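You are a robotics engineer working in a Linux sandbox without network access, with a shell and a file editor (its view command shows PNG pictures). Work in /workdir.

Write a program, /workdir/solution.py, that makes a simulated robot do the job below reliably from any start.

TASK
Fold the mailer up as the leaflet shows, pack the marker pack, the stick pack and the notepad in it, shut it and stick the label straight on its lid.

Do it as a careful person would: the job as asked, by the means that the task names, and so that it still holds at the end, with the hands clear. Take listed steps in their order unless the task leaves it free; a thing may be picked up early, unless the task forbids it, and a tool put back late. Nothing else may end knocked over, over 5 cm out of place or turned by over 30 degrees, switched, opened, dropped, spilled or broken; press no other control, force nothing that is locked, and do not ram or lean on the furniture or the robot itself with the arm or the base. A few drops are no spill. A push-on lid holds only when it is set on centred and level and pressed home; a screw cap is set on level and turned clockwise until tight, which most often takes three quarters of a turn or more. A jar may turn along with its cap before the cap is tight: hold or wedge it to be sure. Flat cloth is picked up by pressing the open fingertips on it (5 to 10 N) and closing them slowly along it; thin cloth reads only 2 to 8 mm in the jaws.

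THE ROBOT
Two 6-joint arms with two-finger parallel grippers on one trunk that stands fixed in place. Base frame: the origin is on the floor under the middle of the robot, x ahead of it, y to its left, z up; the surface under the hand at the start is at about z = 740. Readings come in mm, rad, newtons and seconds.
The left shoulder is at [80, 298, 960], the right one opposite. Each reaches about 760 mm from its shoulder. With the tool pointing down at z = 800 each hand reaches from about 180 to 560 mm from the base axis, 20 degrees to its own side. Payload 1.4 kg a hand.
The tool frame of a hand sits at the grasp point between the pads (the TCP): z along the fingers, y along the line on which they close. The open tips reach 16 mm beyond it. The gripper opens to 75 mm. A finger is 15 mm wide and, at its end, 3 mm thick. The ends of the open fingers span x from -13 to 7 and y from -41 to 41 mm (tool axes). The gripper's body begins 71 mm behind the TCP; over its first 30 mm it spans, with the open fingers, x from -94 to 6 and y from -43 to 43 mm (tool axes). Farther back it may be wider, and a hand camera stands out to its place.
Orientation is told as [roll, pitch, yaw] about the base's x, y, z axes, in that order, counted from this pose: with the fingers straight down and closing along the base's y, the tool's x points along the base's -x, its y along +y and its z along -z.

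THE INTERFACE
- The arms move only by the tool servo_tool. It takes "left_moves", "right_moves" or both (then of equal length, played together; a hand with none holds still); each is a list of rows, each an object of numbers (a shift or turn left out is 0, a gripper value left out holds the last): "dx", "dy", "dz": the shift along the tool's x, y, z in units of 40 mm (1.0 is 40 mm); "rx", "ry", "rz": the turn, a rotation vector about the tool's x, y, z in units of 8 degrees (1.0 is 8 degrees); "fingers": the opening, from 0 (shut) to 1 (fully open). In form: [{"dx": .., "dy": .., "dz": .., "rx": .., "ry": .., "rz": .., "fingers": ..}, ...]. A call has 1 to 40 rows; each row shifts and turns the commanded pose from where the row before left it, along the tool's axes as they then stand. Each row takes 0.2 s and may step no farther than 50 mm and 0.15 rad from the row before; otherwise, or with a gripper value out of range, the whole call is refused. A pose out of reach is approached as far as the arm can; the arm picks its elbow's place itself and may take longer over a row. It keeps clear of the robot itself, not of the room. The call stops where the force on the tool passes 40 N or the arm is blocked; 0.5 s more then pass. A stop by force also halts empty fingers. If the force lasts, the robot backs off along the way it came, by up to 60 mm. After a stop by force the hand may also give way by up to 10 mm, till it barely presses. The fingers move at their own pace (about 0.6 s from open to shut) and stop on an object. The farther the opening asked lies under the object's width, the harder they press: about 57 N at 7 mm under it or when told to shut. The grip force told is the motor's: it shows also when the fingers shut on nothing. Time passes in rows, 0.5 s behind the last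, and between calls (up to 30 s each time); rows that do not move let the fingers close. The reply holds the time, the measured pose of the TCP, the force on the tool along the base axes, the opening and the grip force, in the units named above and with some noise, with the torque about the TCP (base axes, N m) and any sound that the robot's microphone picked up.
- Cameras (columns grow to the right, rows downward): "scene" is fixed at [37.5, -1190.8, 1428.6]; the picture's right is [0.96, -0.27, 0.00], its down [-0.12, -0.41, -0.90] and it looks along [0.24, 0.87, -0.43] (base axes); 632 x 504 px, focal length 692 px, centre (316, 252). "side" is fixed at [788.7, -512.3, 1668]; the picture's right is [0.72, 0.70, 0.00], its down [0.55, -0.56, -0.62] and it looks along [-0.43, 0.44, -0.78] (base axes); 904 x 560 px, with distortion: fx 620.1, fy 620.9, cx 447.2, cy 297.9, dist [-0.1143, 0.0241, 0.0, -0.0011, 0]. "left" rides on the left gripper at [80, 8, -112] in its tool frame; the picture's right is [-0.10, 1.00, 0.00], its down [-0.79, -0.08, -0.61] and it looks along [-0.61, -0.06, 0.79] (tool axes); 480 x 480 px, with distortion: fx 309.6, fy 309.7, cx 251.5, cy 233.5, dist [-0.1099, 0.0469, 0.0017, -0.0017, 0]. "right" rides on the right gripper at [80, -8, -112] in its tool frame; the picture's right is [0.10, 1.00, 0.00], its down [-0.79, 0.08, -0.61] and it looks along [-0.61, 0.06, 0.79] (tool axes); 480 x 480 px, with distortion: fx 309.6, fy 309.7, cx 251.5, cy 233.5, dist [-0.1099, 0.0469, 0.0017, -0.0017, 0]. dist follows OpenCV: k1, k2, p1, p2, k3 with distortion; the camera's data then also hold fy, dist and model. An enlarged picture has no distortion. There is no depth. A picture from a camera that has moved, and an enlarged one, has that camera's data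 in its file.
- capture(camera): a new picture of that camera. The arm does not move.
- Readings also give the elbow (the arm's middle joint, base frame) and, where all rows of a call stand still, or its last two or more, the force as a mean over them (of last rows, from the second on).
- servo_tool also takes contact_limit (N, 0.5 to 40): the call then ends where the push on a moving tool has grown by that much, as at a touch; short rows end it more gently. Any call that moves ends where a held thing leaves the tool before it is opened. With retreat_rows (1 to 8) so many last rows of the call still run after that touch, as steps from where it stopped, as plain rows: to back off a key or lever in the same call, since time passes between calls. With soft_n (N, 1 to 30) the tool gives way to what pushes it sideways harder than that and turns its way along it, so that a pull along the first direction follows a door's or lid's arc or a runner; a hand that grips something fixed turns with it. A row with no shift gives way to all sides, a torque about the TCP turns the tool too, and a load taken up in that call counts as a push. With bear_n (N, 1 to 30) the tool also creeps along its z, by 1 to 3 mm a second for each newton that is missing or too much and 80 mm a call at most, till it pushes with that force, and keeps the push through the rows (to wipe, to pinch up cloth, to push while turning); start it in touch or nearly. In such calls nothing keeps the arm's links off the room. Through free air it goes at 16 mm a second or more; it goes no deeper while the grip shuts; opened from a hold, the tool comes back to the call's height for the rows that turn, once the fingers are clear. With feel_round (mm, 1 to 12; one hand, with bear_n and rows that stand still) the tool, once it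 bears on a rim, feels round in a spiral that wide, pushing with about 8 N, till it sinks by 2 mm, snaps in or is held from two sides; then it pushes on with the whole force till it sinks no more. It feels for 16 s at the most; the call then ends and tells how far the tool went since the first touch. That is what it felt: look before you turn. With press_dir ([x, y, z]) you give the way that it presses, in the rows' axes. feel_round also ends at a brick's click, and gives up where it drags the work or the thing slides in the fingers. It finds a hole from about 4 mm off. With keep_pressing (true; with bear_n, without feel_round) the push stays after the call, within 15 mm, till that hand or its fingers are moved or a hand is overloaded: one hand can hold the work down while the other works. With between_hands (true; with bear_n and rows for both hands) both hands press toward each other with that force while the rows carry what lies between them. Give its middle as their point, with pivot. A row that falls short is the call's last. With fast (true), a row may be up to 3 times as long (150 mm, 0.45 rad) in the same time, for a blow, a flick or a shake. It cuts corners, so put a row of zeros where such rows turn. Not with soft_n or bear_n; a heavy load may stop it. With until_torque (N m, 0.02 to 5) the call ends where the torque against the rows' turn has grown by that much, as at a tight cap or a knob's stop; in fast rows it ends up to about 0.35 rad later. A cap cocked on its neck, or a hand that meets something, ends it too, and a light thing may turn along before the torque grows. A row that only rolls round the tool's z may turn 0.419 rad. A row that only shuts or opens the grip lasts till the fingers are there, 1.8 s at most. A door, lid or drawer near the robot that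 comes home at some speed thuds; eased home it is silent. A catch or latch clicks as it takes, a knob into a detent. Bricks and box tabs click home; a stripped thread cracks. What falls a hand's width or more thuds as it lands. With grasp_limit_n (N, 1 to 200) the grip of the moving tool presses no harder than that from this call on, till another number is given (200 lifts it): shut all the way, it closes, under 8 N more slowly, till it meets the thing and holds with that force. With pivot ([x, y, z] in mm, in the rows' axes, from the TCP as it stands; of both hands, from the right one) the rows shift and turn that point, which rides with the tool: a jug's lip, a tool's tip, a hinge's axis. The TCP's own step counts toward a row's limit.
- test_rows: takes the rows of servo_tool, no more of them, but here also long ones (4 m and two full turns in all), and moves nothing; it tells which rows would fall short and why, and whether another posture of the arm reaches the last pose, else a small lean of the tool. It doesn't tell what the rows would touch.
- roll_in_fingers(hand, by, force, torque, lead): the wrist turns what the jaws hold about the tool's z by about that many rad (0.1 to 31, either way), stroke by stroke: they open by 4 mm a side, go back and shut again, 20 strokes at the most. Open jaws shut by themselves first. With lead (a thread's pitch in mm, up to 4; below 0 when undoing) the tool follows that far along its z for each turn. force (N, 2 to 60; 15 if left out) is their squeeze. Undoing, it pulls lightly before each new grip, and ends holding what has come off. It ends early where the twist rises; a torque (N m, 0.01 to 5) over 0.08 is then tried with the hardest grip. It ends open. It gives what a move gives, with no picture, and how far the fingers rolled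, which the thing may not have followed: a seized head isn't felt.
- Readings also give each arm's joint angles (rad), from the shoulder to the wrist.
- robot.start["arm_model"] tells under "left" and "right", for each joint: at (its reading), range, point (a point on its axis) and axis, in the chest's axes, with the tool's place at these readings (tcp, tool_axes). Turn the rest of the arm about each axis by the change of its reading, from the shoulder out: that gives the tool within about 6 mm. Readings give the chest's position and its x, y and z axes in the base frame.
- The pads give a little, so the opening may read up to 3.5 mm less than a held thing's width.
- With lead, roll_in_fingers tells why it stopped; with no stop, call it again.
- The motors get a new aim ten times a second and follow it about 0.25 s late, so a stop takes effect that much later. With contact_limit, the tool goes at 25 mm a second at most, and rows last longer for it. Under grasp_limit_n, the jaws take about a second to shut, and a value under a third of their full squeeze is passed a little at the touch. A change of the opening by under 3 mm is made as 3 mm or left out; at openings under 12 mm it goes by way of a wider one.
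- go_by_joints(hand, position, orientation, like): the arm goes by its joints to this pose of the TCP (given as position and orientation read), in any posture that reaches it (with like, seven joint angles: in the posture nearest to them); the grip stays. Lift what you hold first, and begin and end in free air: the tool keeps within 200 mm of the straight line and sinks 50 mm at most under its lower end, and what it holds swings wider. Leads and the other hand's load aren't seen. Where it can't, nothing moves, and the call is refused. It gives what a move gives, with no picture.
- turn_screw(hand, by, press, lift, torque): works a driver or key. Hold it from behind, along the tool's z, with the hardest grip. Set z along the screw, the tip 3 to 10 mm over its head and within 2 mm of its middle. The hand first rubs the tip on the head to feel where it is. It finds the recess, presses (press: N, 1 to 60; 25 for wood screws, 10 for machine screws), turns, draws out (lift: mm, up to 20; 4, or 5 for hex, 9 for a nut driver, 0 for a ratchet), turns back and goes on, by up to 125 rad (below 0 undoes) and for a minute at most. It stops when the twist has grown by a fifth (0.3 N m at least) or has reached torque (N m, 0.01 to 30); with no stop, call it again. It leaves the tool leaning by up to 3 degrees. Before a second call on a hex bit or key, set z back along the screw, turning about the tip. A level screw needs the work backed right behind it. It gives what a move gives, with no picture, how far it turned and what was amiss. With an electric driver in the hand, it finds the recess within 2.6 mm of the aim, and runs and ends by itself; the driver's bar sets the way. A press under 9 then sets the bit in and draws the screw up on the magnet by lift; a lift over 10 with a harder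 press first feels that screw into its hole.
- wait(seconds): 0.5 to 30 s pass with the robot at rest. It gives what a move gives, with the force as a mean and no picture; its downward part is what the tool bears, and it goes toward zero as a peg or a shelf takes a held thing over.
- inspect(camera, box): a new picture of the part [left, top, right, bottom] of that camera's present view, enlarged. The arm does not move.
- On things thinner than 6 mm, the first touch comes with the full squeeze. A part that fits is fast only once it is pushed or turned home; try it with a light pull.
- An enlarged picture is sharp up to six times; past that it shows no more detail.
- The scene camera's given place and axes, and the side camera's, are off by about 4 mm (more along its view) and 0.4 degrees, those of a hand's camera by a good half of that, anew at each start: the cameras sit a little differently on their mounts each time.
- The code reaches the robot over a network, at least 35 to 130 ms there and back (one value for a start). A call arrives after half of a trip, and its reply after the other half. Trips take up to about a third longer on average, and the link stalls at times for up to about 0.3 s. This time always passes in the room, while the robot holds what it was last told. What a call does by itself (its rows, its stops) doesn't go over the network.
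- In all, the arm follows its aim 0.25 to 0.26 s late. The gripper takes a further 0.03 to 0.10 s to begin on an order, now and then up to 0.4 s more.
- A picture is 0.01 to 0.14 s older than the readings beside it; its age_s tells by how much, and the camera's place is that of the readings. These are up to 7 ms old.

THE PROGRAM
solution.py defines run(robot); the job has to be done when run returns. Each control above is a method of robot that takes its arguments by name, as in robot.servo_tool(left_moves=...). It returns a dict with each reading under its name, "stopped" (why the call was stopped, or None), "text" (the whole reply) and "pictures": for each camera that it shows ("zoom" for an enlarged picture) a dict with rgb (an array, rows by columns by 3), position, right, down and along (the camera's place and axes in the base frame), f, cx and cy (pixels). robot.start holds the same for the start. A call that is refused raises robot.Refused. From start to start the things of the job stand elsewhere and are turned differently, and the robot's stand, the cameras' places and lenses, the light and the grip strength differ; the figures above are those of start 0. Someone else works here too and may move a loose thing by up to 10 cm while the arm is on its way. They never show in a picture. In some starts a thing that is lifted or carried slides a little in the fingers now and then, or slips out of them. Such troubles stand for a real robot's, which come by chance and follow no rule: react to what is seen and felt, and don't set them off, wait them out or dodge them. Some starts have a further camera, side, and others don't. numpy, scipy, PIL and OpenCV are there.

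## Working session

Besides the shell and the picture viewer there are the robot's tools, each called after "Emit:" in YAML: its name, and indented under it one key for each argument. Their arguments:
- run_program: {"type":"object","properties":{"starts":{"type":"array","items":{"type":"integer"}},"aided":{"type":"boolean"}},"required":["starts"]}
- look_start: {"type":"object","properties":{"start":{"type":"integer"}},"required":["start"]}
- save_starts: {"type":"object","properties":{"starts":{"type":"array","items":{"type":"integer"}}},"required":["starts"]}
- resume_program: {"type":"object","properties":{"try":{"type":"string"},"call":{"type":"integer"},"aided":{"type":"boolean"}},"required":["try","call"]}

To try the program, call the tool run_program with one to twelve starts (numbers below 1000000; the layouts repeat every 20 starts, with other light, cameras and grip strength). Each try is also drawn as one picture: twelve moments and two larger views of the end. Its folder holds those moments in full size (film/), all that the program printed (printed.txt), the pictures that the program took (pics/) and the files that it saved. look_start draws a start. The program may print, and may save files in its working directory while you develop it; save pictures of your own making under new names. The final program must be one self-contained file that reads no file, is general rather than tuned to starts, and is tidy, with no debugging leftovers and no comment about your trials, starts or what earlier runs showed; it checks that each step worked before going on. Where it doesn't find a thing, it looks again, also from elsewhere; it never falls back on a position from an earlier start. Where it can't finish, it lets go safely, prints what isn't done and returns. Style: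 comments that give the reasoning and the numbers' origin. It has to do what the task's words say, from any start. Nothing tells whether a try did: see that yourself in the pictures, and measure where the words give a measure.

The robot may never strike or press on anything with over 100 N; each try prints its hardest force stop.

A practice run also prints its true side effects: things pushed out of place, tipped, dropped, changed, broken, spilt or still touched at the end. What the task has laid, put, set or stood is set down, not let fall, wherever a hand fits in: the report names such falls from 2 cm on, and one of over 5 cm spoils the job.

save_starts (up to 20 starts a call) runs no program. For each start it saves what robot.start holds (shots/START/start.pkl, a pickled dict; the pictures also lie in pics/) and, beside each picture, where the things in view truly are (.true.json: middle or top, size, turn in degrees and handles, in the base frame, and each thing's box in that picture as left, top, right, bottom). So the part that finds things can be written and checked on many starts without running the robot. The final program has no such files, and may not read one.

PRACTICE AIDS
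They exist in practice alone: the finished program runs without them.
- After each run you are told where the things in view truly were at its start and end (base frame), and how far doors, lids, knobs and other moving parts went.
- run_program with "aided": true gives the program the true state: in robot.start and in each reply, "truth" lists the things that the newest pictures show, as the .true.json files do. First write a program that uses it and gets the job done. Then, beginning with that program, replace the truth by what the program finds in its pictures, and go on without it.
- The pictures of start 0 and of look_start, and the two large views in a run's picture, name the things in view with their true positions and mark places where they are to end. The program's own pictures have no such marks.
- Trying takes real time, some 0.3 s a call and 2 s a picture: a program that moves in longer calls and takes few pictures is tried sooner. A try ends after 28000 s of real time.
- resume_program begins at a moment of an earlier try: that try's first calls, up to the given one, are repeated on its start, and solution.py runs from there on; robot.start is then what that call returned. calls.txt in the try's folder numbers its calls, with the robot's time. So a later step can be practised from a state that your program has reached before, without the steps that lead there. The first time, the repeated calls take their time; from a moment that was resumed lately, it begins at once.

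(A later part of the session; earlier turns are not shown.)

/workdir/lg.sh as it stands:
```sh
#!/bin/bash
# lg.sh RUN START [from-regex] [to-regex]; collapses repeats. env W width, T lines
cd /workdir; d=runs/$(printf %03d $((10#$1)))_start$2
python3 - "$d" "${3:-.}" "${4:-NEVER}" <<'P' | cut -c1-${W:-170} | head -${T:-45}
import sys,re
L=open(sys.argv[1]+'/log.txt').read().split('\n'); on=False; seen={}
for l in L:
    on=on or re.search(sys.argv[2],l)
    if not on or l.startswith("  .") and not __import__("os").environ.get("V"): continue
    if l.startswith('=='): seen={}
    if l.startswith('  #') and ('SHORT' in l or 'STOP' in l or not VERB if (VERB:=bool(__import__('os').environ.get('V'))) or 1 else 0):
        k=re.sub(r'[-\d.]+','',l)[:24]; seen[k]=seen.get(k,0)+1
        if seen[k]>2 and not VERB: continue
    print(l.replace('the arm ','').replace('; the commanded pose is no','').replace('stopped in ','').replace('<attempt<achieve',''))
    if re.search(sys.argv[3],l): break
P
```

```bash
cd /workdir && cat src/f_work.py
```

```text
# ------------------------------------------------ what the hands do again and again

class Worker:
    def __init__(self, rig, room, eyes):
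        self.rig, self.room, self.eyes = rig, room, eyes
        self.holding = room.holding

    @property
    def box(self):
        return self.room.box

    def look(self, expected=None):
        """Measures the mailer's place anew, and those folds that may have changed."""
        self.eyes.track(expected or {})

    def achieve(self, what, done, attempt, tries=4):
        """Repeats an attempt, which is told how many have failed, till it has worked."""
        for failed in range(tries):
            if done():
                return
            attempt(failed)
        if not done():
            raise Unfinished(f'could not {what}')

    def press(self, aims, force):
        """Brings fingertips that stand over the card down on it with this force. The height is
        known to about 5 mm and an arm gives 1 mm for 2.5 N, so that goes in steps."""
        self.rig.move({side: aim.but(-3 * Z) for side, aim in aims.items()}, step=15)
        for _ in range(2):
            self.rig.move({side: aim.but(push=-force * Z) for side, aim in aims.items()}, step=15)
            aims = {side: aim.but(np.clip((self.rig.arms[side].force[2] - force) / 2.5, -4, 4) * Z)
                    for side, aim in aims.items()}
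        self.holding |= {side: aim.but(push=-force * Z) for side, aim in aims.items()}

    def bear(self, side, aim, force, tries=6):
        """Goes on down from an aim, 2 mm at most a step, till the hand bears with this force."""
        arm = self.rig.arms[side]
        for share in np.minimum(1, -aim.push[2] / force + np.arange(1, tries + 1) / 3):
            aim = aim.but(np.clip((arm.force[2] + aim.push[2]) / 4, -2, 2) * Z, push=-share * force * Z)
            self.rig.go(side, aim, step=6)
        return aim

    def reach(self, side, aim, **options):
        """Takes a hand to where its work begins, and the other one, if idle, out of the way."""
        if self.room.clearance(side, [aim], touching=0) < -12 and self.rig.arms[side].reaches([aim]):
            raise Unfinished(f'the {side} hand has no room')
        if not self.room.travel(side, aim, apart=120, **options):
            raise Unfinished(f'the {side} hand was held up')

    def fingertip(self, side, tracks, work=(), push=-20 * Z, leans=(20, 38), later=()):
        """Aims for the shut fingers along one of these lists of points, the earlier the better, leaning
        away from the aims `work` of the other hand and from the mailer as it will be `later`; and their room."""
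        other = self.rig.arms[OTHER[side]].sweep(work)

        def aims(index, lean, way, camera):
            return [Aim(point, turn(vec(sin(way), -cos(way), 0), lean) @ turn(Z, camera) @ DOWN) for point in tracks[index]]

        @functools.cache
        def room(choice):
            return self.room.clearance(side, [aim.but(push=push) for aim in aims(*choice)], [self.box, *later], other)

        def worth(choice):      # 25 mm are room enough; an upright hand presses more steadily
            return min(room(choice), 25) - abs(choice[1]) / 10 - 6 * choice[0]

        ways = [(0, 0), *itertools.product(leans, range(0, 360, 45))]
        choice = max(((index, *way, camera) for index in range(len(tracks)) for way in ways for camera in range(-90, 91, 45)), key=worth)
        for _ in range(2):
            index, lean, way, camera = choice
            choice = max(((index, lean + a, way + b, camera + c) for a in (0, -6, 6) for b in (0, -16, 16) for c in (0, -16, 16)), key=worth)
        return aims(*choice), room(choice)

    def hold(self, side, spots, work, force=24, brace=0 * Z):
        """Presses the mailer on the table, where the hand has room to push sideways by `brace` too."""
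        (aim,), _ = self.fingertip(side, [[self.box.at(*spot, CARD)] for spot in spots], work, brace - force * Z)
        self.reach(side, aim.but(25 * Z))
        self.press({side: aim}, force)

    def let_go(self, *sides):
        aims = {side: self.holding.pop(side).but(push=0 * Z) for side in sides}
        if aims:
            self.rig.move({side: [aim.but(4 * Z), aim.but(30 * Z)] for side, aim in aims.items()}, step=20)

    def pinch(self, side, aim, gap, force, by=45):
        """Takes a standing panel between the jaws and tells if it is there: card reads 2 to 3 mm."""
        self.reach(side, aim.but(-by * aim.rot[:, 2], gap=gap))
        self.rig.go(side, aim.but(gap=gap), step=20)
        self.rig.go(side, aim, grasp_limit_n=force)
        self.rig.wait(1)
        self.holding[side] = aim
        return self.rig.arms[side].gap > 1

    def withdraw(self, side, gap=30, by=45):
        """Takes the push off and opens the jaws, so that they take nothing along, and draws them out."""
        aim = self.rig.arms[side].aim.but(push=0 * Z)
        self.holding.pop(side, None)
        self.rig.go(side, aim, aim.but(gap=gap), grasp_limit_n=200)
        self.rig.go(side, aim.but(-by * aim.rot[:, 2], gap=gap), step=20)

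    def stand_clear(self):
        """Lets go of everything, and takes both hands out to their sides."""
        for side in list(self.holding):
            self.withdraw(side, max(26, self.rig.arms[side].aim.gap))
        for side in [*OTHER, 'left']:       # the right one may have stood in the left one's way
            if np.linalg.norm(self.rig.arms[side].here().at - self.room.park(side).at) > 30:
                self.room.travel(side, self.room.park(side), apart=0)


# ------------------------------------------------------------ sliding the mailer


def footprint(box):
    """Points around each panel, as seen from above."""
    return np.vstack([hull + share * (np.roll(hull, 1, 0) - hull) for hull in box.hulls() for share in (0, 0.25, 0.5, 0.75)])


def pose_of(box):
    return vec(box.x, box.y, box.yaw)


class Mover(Worker):
    best_place = vec(385, 15, -90)      # the middle of where both arms reach all the work

    def free_map(self):
        """How far each cell is from clutter, the robot's column and the things."""
        column = np.linalg.norm(MAP[..., :2], axis=-1) - 90
        return np.min([self.room.clutter, column] + [thing.flat_gap(MAP) for thing in self.room.things.values()], axis=0)

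    def tracks(self, poses):
        """Where the mailer's footprint lies at each of these poses."""
        x, y, _ = self.box.local(footprint(self.box)).T
        c, s = cos(poses[:, 2:]), sin(poses[:, 2:])
        return np.stack([poses[:, :1] + c * x - s * y, poses[:, 1:2] + s * x + c * y], -1)

    def place_for(self, paths, most=800):
        """The place near to the best one where the mailer lies free, its base on the table, and the
        hands have 12 mm of room for paths(box). All is reckoned as a cost in mm of distance, and lack
        of room costs `most` at worst. No fingertip finds a footing where the table ends just
        before the front wall's edge."""
        room, free = self.room, self.free_map()
        poses = self.best_place + np.array(list(itertools.product(range(-75, 46, 10), range(-75, 241, 15), range(-35, 29, 7))))
        cost = np.linalg.norm((poses - self.best_place) * (2, 1, 5), axis=1) + 0.6 * np.maximum(35 - on_map(free, self.tracks(poses)).min(1), 0) ** 2
        cost += 20 * np.maximum(room.edge + 80 + 100 * abs(cos(poses[:, 2])) - poses[:, 0], 0)
        if self.box.folds['front'] < 30:
            cost += 100 * (abs(poses[:, 0] - 129 - room.edge - 5) < 20)
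        best = cost.min() + most, cost.argmin()
        for index in np.argsort(cost):
            if cost[index] < best[0]:
                gap = self.room_for(paths, Mailer(*poses[index], self.box.folds), 12 - np.sqrt((best[0] - cost[index]) / 2))
                best = min(best, (cost[index] + 2 * max(12 - gap, 0) ** 2, index))
        return Mailer(*poses[best[1]], self.box.folds)

    def room_for(self, paths, box, floor=0):
        """The hands' least room on paths(box); the count ends early once it is under the floor."""
        least = np.inf
        for side, aims in paths(box).items():
            if least > floor:
                least = min(least, self.room.clearance(side, aims, floor=floor))
        return least

    def route(self, goal):
        """Poses from the mailer's present one to the goal: by way of one of many chance places for
        turning, either way round, whichever keeps clear and on the table and is short."""
        chance, free, start = np.random.default_rng(0), self.free_map(), pose_of(self.box)
        shares, found = np.linspace(0, 1, 13)[:, None], []
        for spread in [0] + [70] * 400:
            end = vec(goal.x, goal.y, start[2] + wrap(goal.yaw - start[2]))
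            end[2] -= 360 * np.sign(end[2] - start[2]) * (spread > 0 and chance.random() < 0.25)
            first, second = (start + share * (end - start) + chance.normal(0, spread, 3) * (1, 1, 0.2) for share in (1 / 3, 2 / 3))
            poses = np.vstack([a + shares[1:] * (b - a) for a, b in ((start, first), (first, second), (second, end))])
            tracks = self.tracks(np.vstack([start, poses]))
            middle = tracks.mean(1)
            crowding = np.maximum(25 - on_map(free, tracks).min(1), 0) + np.maximum(0, [self.room.edge + 110 - middle[:, 0], middle[:, 0] - 540]).sum(0)
            found.append((np.linalg.norm(np.diff(tracks, axis=0), axis=2).mean(1).sum() + 10 * crowding.max() + 2 * crowding.sum(), poses))
        return min(found, key=lambda own: own[0])[1]

    def grip_for(self, poses, force=10):
        """Paths for a fingertip of each hand, on card that lies flat on the table all the way and
        well apart, so that they steer the mailer's turn."""
        box, room = self.box, self.room
        grid = np.array(list(itertools.product(range(-220, 221, 22), range(-110, 300, 22))), float)
        flat = [PANELS[name][3] for name, (rot, shift) in box.frames().items() if rot[2, 2] > 0.998 and box.local(shift)[2] < 8]
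        around = [grid + step for step in vec((18, 18), (18, -18), (-18, 18), (-18, -18))]
        spots = grid[np.all([np.any([outline_distance(own, outline) == 0 for outline in flat], 0) for own in around], 0)]
        tracks = np.array([[Mailer(*pose).at(*spot, CARD) for pose in poses] for spot in spots])
        tracks = tracks[tracks[..., 0].min(1) > room.edge + 25]
        apart = (tracks[:, None, :, 1] - tracks[None, :, :, 1]).min(2)
        ease = lambda y: -np.maximum(np.linalg.norm(tracks[..., :2] - (60, y), axis=2).max(1) - 400, 0) - abs(tracks[..., 0] - 380).max(1) / 4
        worth = np.minimum(apart, 240) + ease(300)[:, None] + ease(-300)[None]
        boxes = [Mailer(*pose, box.folds) for pose in poses]
        for rank in np.argsort(-worth, axis=None)[:240:4]:
            for pitch, lean, swing in ((12, 0, 0), (0, 0, 60), (0, 18, 0), (25, 22, 0)):
                paths = {side: [Aim(at, turn(X, lean * SIGN[side]) @ turn(Y, -pitch) @ turn(Z, swing * SIGN[side]) @ DOWN, box=own,
                                    push=-force * Z + 0.3 * force * way / max(np.linalg.norm(way), 1))
                                for at, way, own in zip(tracks[index], np.diff(tracks[index], axis=0, prepend=tracks[index, :1]), boxes)]
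                         for side, index in zip(('left', 'right'), np.unravel_index(rank, worth.shape))}
                if all(room.clearance(side, [path[i]], other=self.rig.arms[OTHER[side]].sweep([paths[OTHER[side]][i]])) > 8
                       for i in (0, -1, len(poses) // 2) for side, path in paths.items()):
                    return paths
        return None

    def stroke(self, paths):
        """Slides the mailer under the fingertips. The soft wrists trail, so at the end they are sent
        on by what they read to be short."""
        rig, firsts = self.rig, {side: path[0].but(push=0 * Z) for side, path in paths.items()}
        for side, aim in firsts.items():
            if not self.room.travel(side, aim.but(25 * Z)):
                raise Unfinished(f'the {side} hand was held up')
        self.press(firsts, -paths['left'][0].push[2])
        ends = {side: rig.arms[side].here().at + path[-1].at - path[0].at for side, path in paths.items()}
        going = rig.move({side: [aim.but(self.holding[side].at - path[0].at) for aim in path[1:]] for side, path in paths.items()}, step=20)
        for _ in range(2 * going):
            rig.move({side: rig.arms[side].aim.but(np.clip(end - rig.arms[side].here().at, -15, 15) * (1, 1, 0))
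                      for side, end in ends.items()}, step=10)
        self.holding |= {side: rig.arms[side].here().but(gap=0) for side in paths}
        self.let_go(*paths)

    def lies_at(self, goal, within):
        return np.hypot(goal.x - self.box.x, goal.y - self.box.y) < within and abs(wrap(goal.yaw - self.box.yaw)) < 0.3 * within

    def drag_to(self, goal, within=10):
        """The fingertips slip as well, so the mailer follows them only part of the way."""
        share, weights = 0.75, vec(1, 1, 3)     # a degree counts as 3 mm
        for _ in range(12):
            if self.lies_at(goal, within):
                return
            start = pose_of(self.box)
            changes = np.vstack([0 * start, self.route(goal) - start])
            length = np.linalg.norm(np.diff(changes, axis=0) * weights, axis=1).cumsum()
            for most in (150, 90, 50):
                part = changes[np.linspace(0, min(np.searchsorted(length, most) + 1, len(length)), 7).round().astype(int)]
                paths = self.grip_for(start + part / share)
                if paths:
                    self.stroke(paths)
                    break
            else:
                return
            self.room.box = self.box.moved(dict(zip(POSE, part[-1])))
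            self.look()
            meant, gone = part[-1] * weights, (pose_of(self.box) - start) * weights
            gone[2] = wrap(gone[2] / 3) * 3
            share = np.clip(share * (1 + gone @ meant / (meant @ meant)) / 2, 0.5, 1)

    def lead_to(self, goal, within):
        """Once the front wall stands, one hand leads the mailer by it, borne up a little so that it slides easily.
        It goes as much of the way as it has room for, and then takes a new grip."""
        for _ in range(6):
            if self.lies_at(goal, within):
                return
            boxes = [Mailer(*pose, self.box.folds) for pose in np.vstack([pose_of(self.box), self.route(goal)])[::4]]
            for count in (10, 7, 4, 2):
                ways = {side: self.room.best(side, list(zip(*[wall_grips(box, side) for box in boxes[:count]])), enough=8) for side in OTHER}
                side = max(ways, key=lambda side: ways[side][1])
                if ways[side][1] > 0:
                    break
            if ways[side][1] < -8:
                return
            path = [aim.but(gap=-10) for aim in ways[side][0]]
            if self.pinch(side, path[0], 26, 40):
                self.room.make_way(side, path, 60)
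                self.rig.go(side, *[aim.but(3 * Z) for aim in path], path[-1], step=12, degrees=3)
                self.room.box = boxes[count - 1]
            self.withdraw(side, 26)
            self.look()

    def make_room(self, paths):
        """Slides the mailer to a better place if the hands lack reach or room for paths(box)."""
        for within in (10, 6):
            if self.room_for(paths, self.box) < 2:
                (self.lead_to if self.box.folds['front'] > 70 else self.drag_to)(self.place_for(paths), within)
```

```bash
cd /workdir && cat src/b_motion.py && cat src/dev.py | sed -n 1,135p
```

```text
class Aim:
    """A place for one hand: the tool has the axes `rot`, its fingers are `gap` mm apart, and the
    end of one finger (`finger` = -1 or 1 along the tool's y; 0 is midway between the two) is at
    `at`. The hand pushes with the force `push`, at a point that lies `lever` from that end.
    `box` is the mailer as it will then stand, where the hand has changed it on the way."""

    def __init__(self, at, rot, gap=0.0, finger=0, push=(0, 0, 0), lever=(0, 0, 0), box=None):
        self.at, self.rot, self.gap, self.finger, self.box = np.array(at, float), rot, gap, finger, box
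        self.push, self.lever = np.array(push, float), np.array(lever, float)

    def but(self, by=(0, 0, 0), **changes):
        new = Aim(**(vars(self) | changes))
        new.at = new.at + by
        return new

    @property
    def tcp(self):
        return self.at - self.rot @ vec(0, self.finger * max(self.gap, 0) / 2, 16)

    def seen_from(self, finger):
        return self.but(self.rot[:, 1] * (finger - self.finger) * max(self.gap, 0) / 2, finger=finger)

    def toward(self, goal, share):
        own = self.seen_from(goal.finger)
        mix = lambda a, b: a + share * (b - a)
        rot = own.rot @ turn(share * turn_vector(own.rot.T @ goal.rot))
        return Aim(mix(own.at, goal.at), rot, mix(own.gap, goal.gap), goal.finger, mix(own.push, goal.push),
                   mix(own.lever, goal.lever))


class Arm:
    """One arm: what it was last told, what it reads, and how its readings are off."""

    def __init__(self, start, side):
        self.side, self.chain = side, Chain(start, side)
        self.error, self.true = np.zeros(12), self.chain
        self.load = np.zeros((0, 4))        # spheres of what the jaws carry, in the tool's frame
        self.read(start)
        self.rest()

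    def read(self, reply):
        get = lambda name: reply[f'{self.side}_{name}']
        self.reading = vec(*get('position')), Rotation.from_euler('xyz', get('orientation')).as_matrix() @ DOWN
        self.q = self.chain.solve(*self.reading, vec(*get('joint angles'))[MOVING])[0]
        self.force, self.gap = vec(*get('force')), get('opening')

    def rest(self, gap=None):
        """At the start, and after a stop, the command lies where the tool is."""
        self.told, self.aim = self.reading, self.aim_at(self.q, self.gap if gap is None else gap)
        self.wanted, self.drag, self.unsure = self.q, np.zeros(6), False

    def fall_short(self):
        """Where the robot ends a call short of its aims, the command is left at a pose that can only
        be guessed from the readings."""
        self.wanted, self.aim, self.unsure = self.q, self.aim_at(self.q, self.aim.gap).but(push=self.aim.push, lever=self.aim.lever), True
        self.told = self.command(self.aim)

    def correct(self):
        """Takes up the errors found so far."""
        self.true = self.chain.off_by(self.error)
        self.aim = self.aim_at(self.wanted, self.aim.gap).but(push=self.aim.push, lever=self.aim.lever)

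    def aim_at(self, q, gap):
        position, rot = self.true.pose(q)
        return Aim(position + 16 * rot[:, 2], rot, gap)

    def here(self, finger=0):
        return self.aim_at(self.q, self.gap).seen_from(finger)

    def joints_for(self, aim, near=None):
        """Joint angles for an aim and their miss: near the given ones if that reaches it, else
        from a half-bent arm that points at the aim."""
        found = [] if near is None else [self.true.solve(aim.tcp, aim.rot, near)]
        if not found or found[0][1] > 1:
            way = aim.at - self.true.points[0]
            q = np.r_[np.arctan2(way[1], way[0]) * self.true.axes[0, 2], np.radians([35, 100, 45, 90, 0])]
            found.append(self.true.solve(aim.tcp, aim.rot, q))
        return min(found, key=lambda result: round(result[1] / 3))

    def bulks(self, aims):
        """For each aim what the arm fills, as (true spheres, spheres as read and as told); None
        where the aim is out of reach."""
        q, (low, high) = None, self.chain.limits.T
        for aim in aims:
            q, miss = self.joints_for(aim, q)
            asked = q + self.true.give(q, aim.at + aim.lever, aim.push)
            within = miss < 1 and (asked > low + 0.04).all() and (asked < high - 0.04).all() and self.chain.handy(q)
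            yield self.bulk(q, aim.gap, *[asked][:int(aim.push.any())]) if within else None

    def bulk(self, q, gap, *asked):
        return (self.true.spheres(q, gap, self.load),
                np.vstack([self.chain.spheres(own, gap, self.load[:0]) for own in (q, *asked)]))

    def sweep(self, aims=()):
        """All that the arm fills at these aims, or else where it now is."""
        bulks = [bulk for bulk in self.bulks(aims) if bulk] or [self.bulk(self.q, self.gap)]
        return tuple(np.vstack(part) for part in zip(*bulks))

    def reaches(self, aims):
        return all(self.bulks(aims))

    def between(self, start, goal):
        """Aims up to a goal, at most 30 mm apart. The tool turns as it does when the joints turn
        evenly, so it never passes the end of the wrist's range."""
        q0, q1 = (self.joints_for(aim, self.wanted)[0] for aim in (start, goal))
        count = int(max(np.abs(q1 - q0).max() / 0.13, np.linalg.norm(goal.tcp - start.tcp) / 30)) + 1
        aims = []
        for share in np.arange(1, count) / count:
            rot = self.true.pose(q0 + share * (q1 - q0))[1]
            aims.append(Aim(start.tcp + share * (goal.tcp - start.tcp) + 16 * rot[:, 2], rot,
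                            start.gap + share * (goal.gap - start.gap)))
        return aims + [goal]

    def rows_to(self, goal, step, degrees):
        """The wrist follows its aim about 0.1 s later than the big joints do. That throws the fingers off
        their path by half of the way that the wrist alone carries them in a row, so that is kept short too."""
        wrist_only = np.r_[self.wanted[:3], self.joints_for(goal, self.wanted)[0][3:]]
        swing = np.linalg.norm(self.true.pose(wrist_only)[0] - self.true.pose(self.wanted)[0])
        return max(_rows_needed((self.aim.tcp, self.aim.rot), (goal.tcp, goal.rot), step, degrees),
                   int(swing / min(step, 20)) + 1)

    def command(self, aim):
        """The pose to ask for. It lies beyond the aim by what the soft joints give under the push
        and by what friction holds each one back in the way that it is turning."""
        q, _ = self.joints_for(aim, self.wanted)
        self.drag, self.wanted = np.clip(self.drag + 2 * (q - self.wanted), -FRICTION, FRICTION), q
        asked = q + self.drag + self.true.give(q, aim.at + aim.lever, aim.push)
        return self.chain.pose(np.clip(asked, *self.chain.limits.T))


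def _rows_needed(a, b, step, degrees):
    return max(1, int(np.ceil(max(np.linalg.norm(b[0] - a[0]) / step,
                                  np.degrees(np.linalg.norm(turn_vector(a[1].T @ b[1]))) / degrees) - 1e-6)))


class Rig:
    """The robot, moved by aims in the true base frame."""

    def __init__(self, robot):
        self.robot = robot
        self.arms = {side: Arm(robot.start, side) for side in OTHER}
        self.reply, self.clicks = robot.start, 0

    def take(self, reply):
        self.reply = reply
        self.clicks += reply['text'].count('click')
        for arm in self.arms.values():
            arm.read(reply)
        return reply

    def move(self, paths, step=40, degrees=7.5, carrying=False, **options):
        """Leads each hand through its list of aims; lists for both hands are played together.
        step and degrees are the most that an aim advances in a row of 0.2 s."""
        paths = {side: [path] if isinstance(path, Aim) else list(path) for side, path in paths.items()}
        arms = {side: self.arms[side] for side in paths}
        rows, heading_for = {side: [] for side in paths}, []
        for index in range(max(map(len, paths.values()))):
            goals = {side: path[min(index, len(path) - 1)] for side, path in paths.items()}
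            count = max(arms[side].rows_to(goal, step, degrees) for side, goal in goals.items())
            for share in np.arange(1, count + 1) / count:
                ends = {}
                for side, arm in arms.items():
                    aim = arm.aim.toward(goals[side], share)
                    ends[side] = arm.command(aim), aim.gap
                # A change of push moves the command as well: keep that within a row's limits.
                parts = max(_rows_needed(arms[side].told, pose, max(min(45, 1.3 * step), 10), 8.2)
                            for side, (pose, _) in ends.items())
                for side, (pose, gap) in ends.items():
                    rows[side] += self._rows(arms[side].told, pose, parts, gap)
                    arms[side].told = pose
                heading_for += [index] * parts
            for side, arm in arms.items():
                arm.aim = goals[side]
        for first in range(0, len(next(iter(rows.values()))), 40):
            self.take(self.robot.servo_tool(**{f'{side}_moves': own[first:first + 40]
                                               for side, own in rows.items()}, **options))
            stop = self.reply['stopped']
            if stop:
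                row = re.search(r'row (\d+)', self.reply['text'])
                self.after_stop(paths)
                if carrying or 'left the tool' not in stop or not row:
                    return False
                # Card that glides out of the jaws is no mishap.
                index = heading_for[first + int(row[1]) - 1]
                return self.move({side: path[min(index, len(path) - 1):] for side, path in paths.items()},
                                 step, degrees, **options)
            if 'out of reach' in self.reply['text']:
                self.wait(0.5)
                for arm in arms.values():
                    arm.fall_short()
                return False
        return True

    def after_stop(self, moved):
        """A stop sets the commands of both hands to where they are: an idle one bears down again."""
        idle = {side: arm.aim for side, arm in self.arms.items() if side not in moved and arm.aim.push.any()}
        for arm in self.arms.values():
            arm.rest(arm.aim.gap)
        if idle:
            self.move(idle, step=15)

    def pin(self, side):
        """Gives a hand in free air an absolute command, the pose that it is at."""
        arm = self.arms[side]
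        (position, rot), joints = arm.reading, self.reply[f'{side}_joint angles']
        try:
            self.take(self.robot.go_by_joints(hand=side, position=position.tolist(), like=list(joints),
                                              orientation=Rotation.from_matrix(rot @ DOWN).as_euler('xyz').tolist()))
        except self.robot.Refused:
            return
        arm.rest(arm.aim.gap)
        arm.told = position, rot

    @staticmethod
    def _rows(start, end, count, gap):
        spin = turn_vector(start[1].T @ end[1]) / count
        rows = []
        for i in range(count):
            shift = (start[1] @ turn(spin * i)).T @ (end[0] - start[0]) / count
            values = [*shift / 40, *np.degrees(spin) / 8, np.clip(gap / 75, 0, 1)]
            rows.append(dict(zip(('dx', 'dy', 'dz', 'rx', 'ry', 'rz', 'fingers'), map(float, values))))
        return rows

    def go(self, side, *aims, **options):
        return self.move({side: aims}, **options)

    def wait(self, seconds):
        if self.take(self.robot.wait(seconds=seconds))['stopped']:
            self.after_stop(())

    def touch(self, side, aim, depth=14, force=6):
        """Lowers the fingers in 2 mm steps from the aim till they bear on something. Returns the
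        aim at that height, or None. The force reading holds up to 5 N of joint friction."""
        arm = self.arms[side]
        for down in range(0, depth + 1, 2):
            self.go(side, aim.but(-down * Z), step=15)
            if arm.force[2] > force:
                return aim.but(at=vec(*aim.at[:2], arm.here(aim.finger).at[2] + 0.08 * arm.force[2]))
        return None
import pickle, os, sys, time, io, traceback
np.set_printoptions(precision=1, suppress=True, linewidth=200)
LOG = open('log.txt', 'w') if not globals().get('OFFLINE') else sys.stdout
def log(*a): print(*a, file=LOG); LOG.flush()
def I(v): return '(' + ','.join(str(int(round(x))) for x in v) + ')'
TRUE = {'front wall': 'front', 'back wall': 'back', 'lid': 'lid', 'tuck flap': 'flap'}
for w, m in (('left', '-'), ('right', '+')):
    TRUE.update({f'{w} front ear': 'front ear' + m, f'{w} back ear': 'back ear' + m, f'{w} outer wall': 'outer' + m,
                 f'{w} wall top': 'top' + m, f'{w} inner wall': 'inner' + m, f'{w} lid wing': 'wing' + m})
class Spy:
    """wraps the robot: counts calls, follows the truth"""
    def __init__(s, robot):
        s.robot = robot; s.n = 0; s.start = robot.start; s.box = Mailer(0, 0, 0); s.Refused = robot.Refused; s.tilt = 0; s.things = {}
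        s.note(robot.start)
    def note(s, r):
        for t in r.get('truth') or []:
            n = t['name']; s.things[n] = t
            if n == 'mailer': s.box.x, s.box.y, s.box.yaw, s.tilt = *t['centre'][:2], t['yaw'], t['tilt']
            elif 'now' in t: s.box.folds[TRUE.get(n[7:], n[7:])] = t['now']
    def state(s, b=None):
        b = b or s.box
        return f"[{b.x:.0f},{b.y:.0f},{b.yaw:.0f}{' t%d' % s.tilt if s.tilt and b is s.box else ''}] " + ' '.join(f"{k.replace(' ear', 'E')}={v:.0f}" for k, v in b.folds.items() if abs(v) > 1 and (abs(v - 90) > 4 or k in ('lid', 'flap', 'wing+', 'wing-') or b.folds['inner+'] + b.folds['inner-'] < 120))
    def __getattr__(s, name):
        if name.startswith('__'): raise AttributeError(name)
        def call(**kw):
            r = getattr(s.robot, name)(**kw); s.n += 1; s.note(r); return r
        return call
class Enough(BaseException): pass
class DevRig(Rig):
    verbose = False; prev = {}
    def changes(s):
        b = s.robot.box; now = {'at': (round(b.x), round(b.y), round(b.yaw), s.robot.tilt), **{k: round(v) for k, v in b.folds.items()}}
        t = s.robot.things.get('label')
        if t: now['L'] = I((*t['centre'], t['yaw'], t['tilt'], *t['foot_top_z']))
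        out = ' '.join(f"{k.replace(' ear', 'E')}={v}".replace(', ', ',') for k, v in now.items() if s.prev.get(k, 0) != v); s.prev = now
        return out
    def move(s, paths, *a_, **kw):
        last = {side: ([path] if isinstance(path, Aim) else path)[-1] for side, path in paths.items()}
        miss = max(s.arms[side].joints_for(a)[1] for side, a in last.items())
        ok = super().move(paths, *a_, **kw); b = s.room.box or s.robot.box; r = s.reply
        if s.verbose or not ok or miss > 1 or 'leant' in r['text']:
            g = arms_gap(*[a.sweep() for a in s.arms.values()]); here = {side: s.arms[side].here(a.finger).at for side, a in last.items()}
            txt = ' '.join(f"{side[0]}{I(b.local(here[side]))} e{I((here[side] - a.at) @ b.axes)} F{I(s.arms[side].force @ b.axes)} o{s.arms[side].gap:.0f}" for side, a in last.items())
            log(f"  {'.' if ok and miss <= 1 and 'leant' not in r['text'] and g > -8 else ''}#{s.robot.n} {sys._getframe(1).f_code.co_name if sys._getframe(1).f_code.co_name != 'go' else sys._getframe(2).f_code.co_name}", txt, f'HANDS{g:.0f}' if g < 0 else '', f'IK{miss:.0f}' if miss > 1 else '', s.words()[:90], '>', s.changes())
        return ok
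    limit = 1e9
    def take(s, r):
        if s.robot.n > s.limit: raise Enough
        if r.get('stopped'): log(f'  #{s.robot.n} STOP:', str(r['stopped'])[:100])
        for l in r['text'].split('\n'):
            if 'out of reach' in l: log(f'  #{s.robot.n} SHORT', l.replace('out of reach, approached as far as the arm can', '')[:130], '<'.join(f.name for f in traceback.extract_stack()[-7:-2][::-1] if f.name not in ('move', 'go')), {k[0]: I(np.degrees(a.chain.solve(*a.chain.pose(vec(*r[k + '_joint angles'])[MOVING]), vec(*r[k + '_joint angles'])[MOVING])[0])) for k, a in s.arms.items()})
        return super().take(r)
    def touch(s, side, aim, *a, **kw):
        v, s.verbose = s.verbose, False; out = super().touch(side, aim, *a, **kw); s.verbose = v
        log(f'  .#{s.robot.n} touch', side, None if out is None else round(out.at[2] - TABLE, 1))
        return out
    def words(s): return ' | '.join(l[:110] for l in s.reply['text'].split('\n') if not l.startswith(('left_', 'right_', 'chest', 'clock', 'left joints', 'right joints', 'stops so far', 'stopped')))
REC = []
_locate, _find_in_tray = locate, find_in_tray
class DevEyes(Eyes):
    tag = ''
    def take(s, name, *a, **k):
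        v = super().take(name, *a, **k); spy = s.rig.robot
        v.name, v.tag, v.n, v.truth, v.things, v.tilt = name, s.tag, spy.n, spy.box.but({}), dict(spy.things), spy.tilt; REC.append(v)
        return v
    def locate(s, boxes, loose, views):
        spy = s.rig.robot; t = spy.box.but({}); t0 = time.process_time()
        b, share = _locate(boxes, loose, views)
        LOOKS.append(dict(tag=s.tag, n=spy.n, box=boxes[0], boxes=boxes, expected={k: boxes[0].folds[k] for k in loose}, views=views, truth=t, tilt=spy.tilt, got=b))
        e = t.local(b.at(0, 0)); bad = [k for k in PANELS if abs(b.folds[k] - t.folds[k]) > 4 and k not in loose]
        log(f" #{spy.n} look{len(views)} [{t.x:.0f},{t.y:.0f},{t.yaw:.0f}{' t%d' % spy.tilt if spy.tilt else ''}] e{I(e[:2])}{wrap(b.yaw - t.yaw):+.1f} sh{share:.2f} " + ' '.join(f"{k.replace(' ear', 'E')}={t.folds[k]:.0f}{b.folds[k] - t.folds[k]:+.0f}" for k in [*loose, *bad]))
        return b, share
    def track(s, *a):
        try: super().track(*a)
        finally: slim()
    def see_in_tray(s, view, name, lift):
        t = s.rig.robot.things.get(name); b = s.rig.robot.box; view.tag = 'tray ' + name; view.box = s.room.box; f = _find_in_tray(s.room.box, view, name, lift)
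        log(f" #{s.rig.robot.n} {name} in tray", t and f"true {I(b.local(vec(*t['centre'])))} turn {wrap(2 * (t['yaw'] - b.yaw)) / 2:.0f} tilt {t['tilt']}", 'seen', f and f"{I(s.room.box.local(f.at(0, 0))[:2])} {f.yaw - s.room.box.yaw:.0f}")
        return f
    def seek_pack(s, name, *a, **k):
        f = super().seek_pack(name, *a, **k); t = s.rig.robot.things.get(name)
        if not f: log(f' #{s.rig.robot.n} {name} NOT FOUND')
        elif t: log(f" #{s.rig.robot.n} {name} seen {I((f.x, f.y, f.yaw))} err {I((f.x - t['centre'][0], f.y - t['centre'][1], wrap(2 * (f.yaw - t['yaw'])) / 2))} z{t['centre'][2] - 740:.0f} t{t['tilt']}")
        return f
LOOKS = []
def slim():
    for v in REC:
        if isinstance(v.rgb, np.ndarray):
            vars(v).pop('layers', None); v.maps = {}; v.rgb, v.hidden = Png(v.rgb), Png(v.hidden)
def finish(rig, room, eyes):
    Worker(rig, room, eyes).stand_clear()
    for n in eyes.fixed: eyes.take(n, room.box.at(0, 0, 60), 170)
    spy = rig.robot; t = spy.things['label']; log('LABEL', I(spy.box.local(vec(*t['centre']))), 'turn', wrap(t['yaw'] - spy.box.yaw), 'tilt', t['tilt'], t['foot_top_z'], spy.state())
STEPS = 'survey lay front fe- fe+ be- be+ sf- sf+ walls marker stick notepad w- w+ shut label smooth check end'.split()
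def after(name, last=None): return STEPS[STEPS.index(name) + 1:last and STEPS.index(last) + 1]
def drive(robot, steps, source=None):
    t0 = time.time(); spy = Spy(robot)
    if source:
        rig, room, eyes, old = fetch(source, robot); rig.robot = spy; vars(spy).update(n=old.n, box=old.box, things=old.things); spy.note(robot.start)
        if not hasattr(room, 'tabs'): room.tabs = {s: 2 * (room.box.folds[named('top', s)] > 70) for s in HAND}
    else:
        rig = DevRig(spy); room = rig.room = Room(rig); eyes = DevEyes(rig, room)
    globals().update(locate=eyes.locate, find_in_tray=lambda box, *a: eyes.see_in_tray(*a))
    rig.verbose = True; globals()['print'] = lambda *a, _p=__builtins__['print'] if isinstance(__builtins__, dict) else __builtins__.print, **k: _p(*a, **k) if k else log('!!', *a, *[traceback.format_exc()[-700:] for e in a if isinstance(e, Exception) and not isinstance(e, Unfinished)])
    fns = dict(zip(STEPS, [*job(rig, room, eyes).values(), lambda: finish(rig, room, eyes)])); worker = Worker(rig, room, eyes)
    try:
        for name in steps:
            eyes.tag = name if isinstance(name, str) else 'x'
            if not see_through(fns[name] if isinstance(name, str) else lambda: name(rig, room, eyes), worker): log('UNFINISHED', name); break
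            log(f'== {eyes.tag} done, call {spy.n}, {time.time() - t0:.0f}s real, cpu {time.process_time():.0f}, clock {rig.reply["clock"]:.0f}')
            slim(); store('cp_' + eyes.tag, (rig, room, eyes, spy), robot)
    except Enough: log('ENOUGH')
    except Exception:
        log('CRASH', traceback.format_exc()[-900:])
    finally:
        store('looks', LOOKS, robot); store('rec', [v for v in REC if v.tag != 'survey' and not any(v in l['views'] for l in LOOKS)], robot)
View.__getstate__ = lambda s: {**{k: v for k, v in vars(s).items() if k not in ('layers', 'card_map')}, 'maps': {}}
class Png:
    def __init__(s, a): s.data = cv2.imencode('.png', a)[1].tobytes()
    def __reduce__(s): return Decode, (s.data,)
class Saver(pickle.Pickler):
    def persistent_id(s, o):
        if isinstance(o, type) and globals().get(o.__name__) is o: return o.__name__
        if o is s.robot or o is getattr(s.robot, 'Refused', s): return '@robot' if o is s.robot else '@refused'
    def reducer_override(s, o):
        if isinstance(o, np.ndarray) and o.dtype == np.uint8 and o.size > 1e5: return Decode, (Png(o).data,)
        return NotImplemented
class Decode:
    def __new__(cls, data): return cv2.imdecode(np.frombuffer(data, np.uint8), -1)
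class Loader(pickle.Unpickler):
    def persistent_load(s, n): return s.robot if n == '@robot' else getattr(s.robot, 'Refused', None) if n == '@refused' else globals()[n]
def store(name, obj, robot):
    with open(name + '.pkl', 'wb') as f: p = Saver(f); p.robot = robot; p.dump(obj)
def fetch(path, robot=NotImplemented):
    u = Loader(open('/workdir/runs/' + path + '.pkl', 'rb')); u.robot = robot; return u.load()
```

```bash
cd /workdir && V=1 T=70 W=200 ./lg.sh 119 142 "== w\+" "NEVER"; cat shutstat.py
```

```text
== w+ done, call 762, 1881s real, cpu 124, clock 1371
  .#763 travel r(368,-107,190) e(1,-4,0) F(0,0,1) o58    > 
  .#764 travel l(-90,-64,80) e(-2,0,-3) F(1,-1,2) o26    > 
  .#765 pinch l(-64,-68,44) e(-2,-4,-3) F(-1,0,2) o26    > 
  .#766 pinch l(-62,-65,44) e(0,-1,-2) F(-2,-3,1) o3    > at=(403,34,-91,0)
  .#768 lead_to l(-29,-42,46) e(-1,-3,-1) F(0,-1,1) o3    > at=(438,20,-76,1)
  .#769 withdraw l(-62,-65,45) e(0,0,-1) F(-2,-1,0) o26    > at=(439,20,-76,0)
  .#770 withdraw l(-89,-67,83) e(-1,-2,0) F(2,2,-2) o26    > 
  .#771 travel l(-111,-33,171) e(-3,-2,0) F(-3,-3,-1) o26    > 
  .#774 travel r(113,-21,170) e(1,-3,-1) F(0,-6,-2) o58    > 
 #778 look4 [439,20,-76] e(-1,-1)+0.2 sh0.86 inner+=86+4
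  .#779 travel r(303,-234,190) e(-1,-4,0) F(1,3,0) o58    > 
  .#780 travel l(-84,-67,75) e(-4,-3,-1) F(0,0,2) o26    > 
  .#781 pinch l(-48,-65,47) e(-2,-1,1) F(-3,-2,1) o26    > 
  .#782 pinch l(-45,-62,49) e(1,2,2) F(-2,1,3) o3    > at=(441,21,-75,0)
  .#784 bear l(-45,-62,49) e(1,2,1) F(-1,1,0) o3    > at=(441,20,-75,0)
  .#785 bear l(-46,-62,47) e(0,2,0) F(-6,-3,16) o3    > 
  .#786 bear l(-47,-63,47) e(-1,2,-2) F(0,0,5) o3    > 
  .#787 travel r(81,-48,234) e(0,-1,-1) F(1,-5,-2) o58    > 
 #791 look3 [441,20,-75] e(-3,-1)-0.0 sh0.85 lid=0+0 inner+=86+4
  .#792 travel r(47,44,259) e(1,-3,1) F(1,-6,-3) o45    > 
  .#793 pinch r(25,60,221) e(0,-2,0) F(0,-1,1) o45    > 
  .#794 pinch r(25,58,218) e(0,-4,-3) F(1,0,3) o2    > at=(441,21,-75,0) flap=21 inner-=92
  .#797 fold_flap r(25,107,176) e(0,0,5) F(0,-6,4) o2    > at=(442,22,-75,0) lid=-25 flap=114
  .#799 fold_flap r(24,2,192) e(-1,-2,1) F(0,3,0) o2    > at=(442,22,-75,2) front=91 lid=13 flap=68
  .#801 fold_flap r(25,28,193) e(0,-1,-2) F(1,-4,2) o2    > at=(442,21,-75,0) front=89 lid=4 flap=79
  .#802 withdraw r(24,29,191) e(-1,-1,-3) F(1,-1,1) o46    > lid=2 flap=64
  .#803 withdraw r(46,-11,199) e(-1,-2,0) F(-1,3,-2) o46    > 
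  .#804 travel r(114,-89,269) e(1,-2,-1) F(0,-3,-2) o46    > back=91
 #808 look3 [442,21,-75] e(-2,-1)+0.4 sh0.81 flap=64-1 lid=2+1 inner+=86+4
  .#809 travel r(21,58,235) e(1,-2,-1) F(0,-6,-2) o46    > 
  .#810 shut r(21,59,207) e(1,-2,1) F(0,-6,0) o46    > lid=8 flap=82
  .#811 shut r(20,59,189) e(0,-3,1) F(1,-4,4) o46    > lid=10 flap=104
  .#812 shut r(16,36,167) e(-4,2,5) F(1,5,4) o46    > lid=16 flap=113
  .#813 withdraw l(-46,-64,49) e(0,3,1) F(-1,-1,-2) o26    > flap=114
  .#814 withdraw l(-98,-65,96) e(1,1,1) F(1,2,-1) o26    > top+=93
  .#815 shut r(17,36,156) e(-3,3,6) F(0,-5,4) o49    > lid=19 flap=112
  .#816 shut r(18,31,140) e(-2,1,6) F(0,1,6) o56    > lid=23 flap=110
  .#817 shut r(24,6,118) e(4,-10,-5) F(0,4,2) o55    > at=(454,25,-73,0) lid=61 flap=76
  .#818 shut r(24,1,105) e(4,-9,-7) F(0,3,1) o58    > at=(457,27,-73,0) lid=70 flap=77
  .#819 shut r(24,-5,94) e(4,-7,-7) F(0,3,0) o57    > at=(460,28,-72,0) lid=75 flap=78
  .#820 shut r(25,-14,81) e(5,-13,-13) F(0,-4,2) o57    > at=(463,29,-72,0) lid=83 flap=66
  .#821 press_home r(26,-15,79) e(6,-8,-6) F(0,-3,3) o75    > at=(462,28,-72,0) front=90 lid=84 flap=63
  .#822 press_home r(24,-17,72) e(4,-7,4) F(6,-6,20) o75    > front=91 lid=87 flap=44
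  .#823 bear r(25,-17,71) e(5,-7,1) F(4,-1,18) o75    > flap=42
  .#824 bear r(26,-18,70) e(6,-8,-2) F(3,-1,18) o75    > flap=41
  .#825 bear r(26,-18,70) e(6,-8,-3) F(4,1,18) o75    > flap=40
  .#826 bear r(26,-18,70) e(6,-8,-3) F(3,-1,16) o75    > flap=39
  .#828 press_home r(21,-11,159) e(1,-1,1) F(1,0,-2) o75    > lid=55 flap=53
  .#829 travel l(-151,56,159) e(-1,-1,-2) F(0,-5,-1) o26    > 
  .#832 travel r(-55,-101,202) e(2,-4,-2) F(-3,4,1) o75    > 
 #836 look4 [462,28,-72] e(-2,-1)-0.3 sh0.84 lid=55+2 flap=53+37
  .#837 travel l(-145,20,215) e(3,-1,1) F(0,0,-1) o26    > 
  .#840 travel r(109,-160,214) e(1,-1,0) F(0,3,1) o75    > 
 #844 look4 [462,28,-72] e(-2,-2)-0.4 sh0.92 lid=55+1 flap=53-1
  .#845 travel l(-101,-31,91) e(-1,-1,-2) F(0,4,-2) o0    > 
  .#846 press l(-99,-31,69) e(1,-1,4) F(-1,-1,7) o0    > at=(463,27,-72,0)
  .#847 press l(-102,-31,65) e(-2,-1,-3) F(-2,2,18) o0    > 
  .#848 press l(-103,-31,64) e(-3,-1,-4) F(-1,1,18) o0    > 
  .#849 travel r(36,-125,118) e(2,-2,-2) F(1,0,2) o75    > 
  .#850 reopen r(9,123,220) e(0,-1,3) F(1,-8,-1) o75    > back=88 lid=-30 flap=42
  .#852 reopen r(44,-51,236) e(0,0,-1) F(-2,3,1) o75    > back=89 lid=-5 flap=53
  .#853 let_go l(-103,-27,94) e(-3,3,-4) F(0,0,-2) o0    > 
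  .#854 travel l(-77,-51,319) e(0,0,0) F(-4,-3,-4) o0    > 
  .#857 travel r(107,-86,275) e(0,0,0) F(0,-5,-2) o75    > 
 #861 look4 [463,27,-72] e(-1,-1)-0.5 sh0.88 lid=-5-1 flap=53+0
  .#862 travel l(-340,-72,189) e(0,0,-1) F(0,-1,1) o0    > 
  .#863 travel r(88,-68,83) e(0,-4,0) F(0,-4,0) o26    > 
  .#864 pinch r(60,-65,48) e(-2,0,1) F(0,-1,1) o26    > 
  .#865 pinch r(60,-64,46) e(-2,1,-1) F(1,0,1) o3    > at=(462,26,-73,0) front=90 lid=-4
import re,glob,sys,numpy as np
for f in sorted(sum([glob.glob(f'runs/{n}_*/log.txt') for n in sys.argv[1:]],[])):
    st={}; seq=[]; on=False
    for l in open(f):
        if '== shut' in l: break
        m=re.search(r'> (.*)',l)
        if m:
            for k,v in re.findall(r'(lid|flap|at)=(\S+)',m[1]): st[k]=eval(v)
        if re.search(r'#\d+ shut r',l):
            e=re.search(r'e\(([-\d,]+)\)',l)[1]
            seq.append((st.get('lid',0),st.get('flap',0),st.get('at'),e))
    if not seq: continue
    s=[x for x in seq if 12<x[0]<76]
    if not s: continue
    lid=[x[0] for x in s]; fl=[x[1] for x in s]
    a0,a1=s[0][2],s[-1][2]
    print(f[5:17],f'@62:{np.interp(62,lid,fl):.0f} max{max(fl)} slid({a1[0]-a0[0]},{a1[1]-a0[1]},{a1[2]-a0[2]})',' '.join(f'{x[0]}/{x[1]}' for x in s))
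    print('      ',' '.join(f'({x[3]})' for x in s if x[0]>17))
```

```bash
cd /workdir && python3 shutstat.py 119 | grep start | cut -c1-220
```

```text
119_start142 @62:76 max113 slid(18,7,3) 16/113 19/112 23/110 61/76 70/77 75/78
119_start144 @62:114 max116 slid(0,-3,0) 14/114 16/114 22/115 38/116 52/116 64/114 75/101
119_start150 @62:112 max114 slid(-1,0,0) 15/113 18/112 24/114 40/113 54/113 65/112
119_start151 @62:122 max122 slid(-6,-4,0) 17/119 17/119 24/119 39/122 52/122 63/122 73/113
119_start152 @62:115 max117 slid(0,-1,0) 16/115 18/115 22/117 38/117 52/116 63/115
119_start154 @62:117 max119 slid(-1,-1,0) 16/114 17/116 21/118 37/119 51/118 62/117 75/101
119_start156 @62:117 max120 slid(-2,-2,0) 14/115 17/116 20/118 36/120 49/120 60/119 74/103
119_start157 @62:118 max120 slid(-1,-2,0) 14/115 16/116 22/119 36/120 50/120 64/118 74/105
119_start158 @62:126 max127 slid(-5,-6,1) 13/118 14/118 16/123 23/124 36/124 46/124 46/124 27/126 13/126 33/127 52/127 54/127 66/125
119_start159 @62:114 max116 slid(1,0,1) 14/114 16/114 20/116 37/116 50/116 62/114 74/101
119_start162 @62:109 max114 slid(1,0,0) 15/114 17/114 24/114 44/111 56/110 65/109 74/101
119_start174 @62:129 max129 slid(1,2,0) 13/117 14/120 13/123 27/126 38/125 48/125 53/129
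```

```bash
cd /workdir && python3 shutstat.py 119 116 2>/dev/null | cut -c1-200 | head -26; ls runs | tail -60 | awk -F_ '{print $1}' | uniq -c; sed -n 1,75p src/a_geo.py
```

```text
119_start142 @62:76 max113 slid(18,7,3) 16/113 19/112 23/110 61/76 70/77 75/78
       (-3,3,6) (-2,1,6) (4,-10,-5) (4,-9,-7) (4,-7,-7)
119_start144 @62:114 max116 slid(0,-3,0) 14/114 16/114 22/115 38/116 52/116 64/114 75/101
       (-4,3,6) (-4,0,3) (-3,-2,2) (-2,-3,0) (0,-8,-6)
119_start150 @62:112 max114 slid(-1,0,0) 15/113 18/112 24/114 40/113 54/113 65/112
       (-3,2,5) (-4,1,6) (-4,-2,5) (-3,-3,1) (-2,-3,1)
119_start151 @62:122 max122 slid(-6,-4,0) 17/119 17/119 24/119 39/122 52/122 63/122 73/113
       (-1,2,-1) (0,0,-3) (3,-1,-2) (2,-2,-1) (4,-5,-6)
119_start152 @62:115 max117 slid(0,-1,0) 16/115 18/115 22/117 38/117 52/116 63/115
       (-2,0,0) (-3,2,2) (-3,0,1) (-1,-1,0) (0,-2,0)
119_start154 @62:117 max119 slid(-1,-1,0) 16/114 17/116 21/118 37/119 51/118 62/117 75/101
       (-7,6,5) (-7,3,4) (-6,1,2) (-5,0,1) (-2,-6,-6)
119_start156 @62:117 max120 slid(-2,-2,0) 14/115 17/116 20/118 36/120 49/120 60/119 74/103
       (-4,6,5) (-4,4,3) (-4,4,2) (-3,3,2) (-1,-4,-7)
119_start157 @62:118 max120 slid(-1,-2,0) 14/115 16/116 22/119 36/120 50/120 64/118 74/105
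       (-4,4,3) (-3,4,4) (-2,2,2) (-2,0,0) (0,-5,-5)
119_start158 @62:126 max127 slid(-5,-6,1) 13/118 14/118 16/123 23/124 36/124 46/124 46/124 27/126 13/126 33/127 52/127 54/127 66/125
       (-2,13,7) (-2,11,9) (-2,11,12) (-3,22,18) (0,6,3) (0,3,5) (0,6,5) (0,7,7) (2,2,-1)
119_start159 @62:114 max116 slid(1,0,1) 14/114 16/114 20/116 37/116 50/116 62/114 74/101
       (-5,5,7) (-6,1,5) (-4,0,3) (-3,-2,2) (-1,-7,-5)
119_start162 @62:109 max114 slid(1,0,0) 15/114 17/114 24/114 44/111 56/110 65/109 74/101
       (-3,3,6) (-2,-4,-1) (-2,-5,-3) (-1,-5,-2) (0,-7,-6)
119_start174 @62:129 max129 slid(1,2,0) 13/117 14/120 13/123 27/126 38/125 48/125 53/129
       (-5,13,5) (-4,12,7) (-4,10,9) (-6,13,9)
      1 104
     12 105
     12 106
      1 107
      1 108
      1 109
      1 110
      1 111
      1 112
      1 113
      1 114
      1 115
     12 116
      1 117
      1 118
     12 119
"""Folds a mailer, packs it, shuts it and labels it, with two soft arms and cameras that give no depth.

The flat blank is a known shape, so it first serves as the target on which arms and cameras are calibrated.
From then on a model of the mailer (its place and the angle of each crease) is fitted to new pictures after
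every step, and the hands' ways are laid out in the mailer's frame. Lengths are in mm, forces in newtons, and
angles in degrees, except those of the joints.
"""
import contextlib
import copy
import functools
import itertools
import re

import cv2
import numpy as np
from scipy import ndimage
from scipy.spatial.distance import cdist
from scipy.spatial.transform import Rotation

X, Y, Z = np.eye(3)
TABLE = 740.0                          # height of the table top
DOWN = np.diag([-1.0, 1.0, -1.0])      # tool axes at roll = pitch = yaw = 0
OTHER = {'left': 'right', 'right': 'left'}
POSE = ('x', 'y', 'yaw')


class Unfinished(Exception):
    """The job cannot go on; the text tells why."""


def vec(*values):
    return np.array(values, float)


def unit(v):
    return v / np.linalg.norm(v)


def cos(degrees):
    return np.cos(np.radians(degrees))


def sin(degrees):
    return np.sin(np.radians(degrees))


def turn(axis, degrees=None):
    """Rotation matrix about an axis, or of a rotation vector in rad."""
    axis = np.asarray(axis, float)
    return cv2.Rodrigues(axis if degrees is None else unit(axis) * np.radians(degrees))[0]


def turn_vector(rotation):
    return Rotation.from_matrix(rotation).as_rotvec()


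def wrap(degrees):
    return (degrees + 180) % 360 - 180


def climb(worth, start, steps, halvings):
    """Goes from the start to ever better values, by steps along one axis that are halved at each top."""
    best, steps = (worth(start), start), np.diag(np.array(steps, float))
    for _ in range(halvings + 1):
        for _ in range(12):
            top = max(((worth(best[1] + step), best[1] + step) for step in (*steps, *-steps)), key=lambda own: own[0])
            if top[0] <= best[0]:
                break
            best = top
        steps /= 2
    return best[1]


# ---------------------------------------------------------------- the mailer
```

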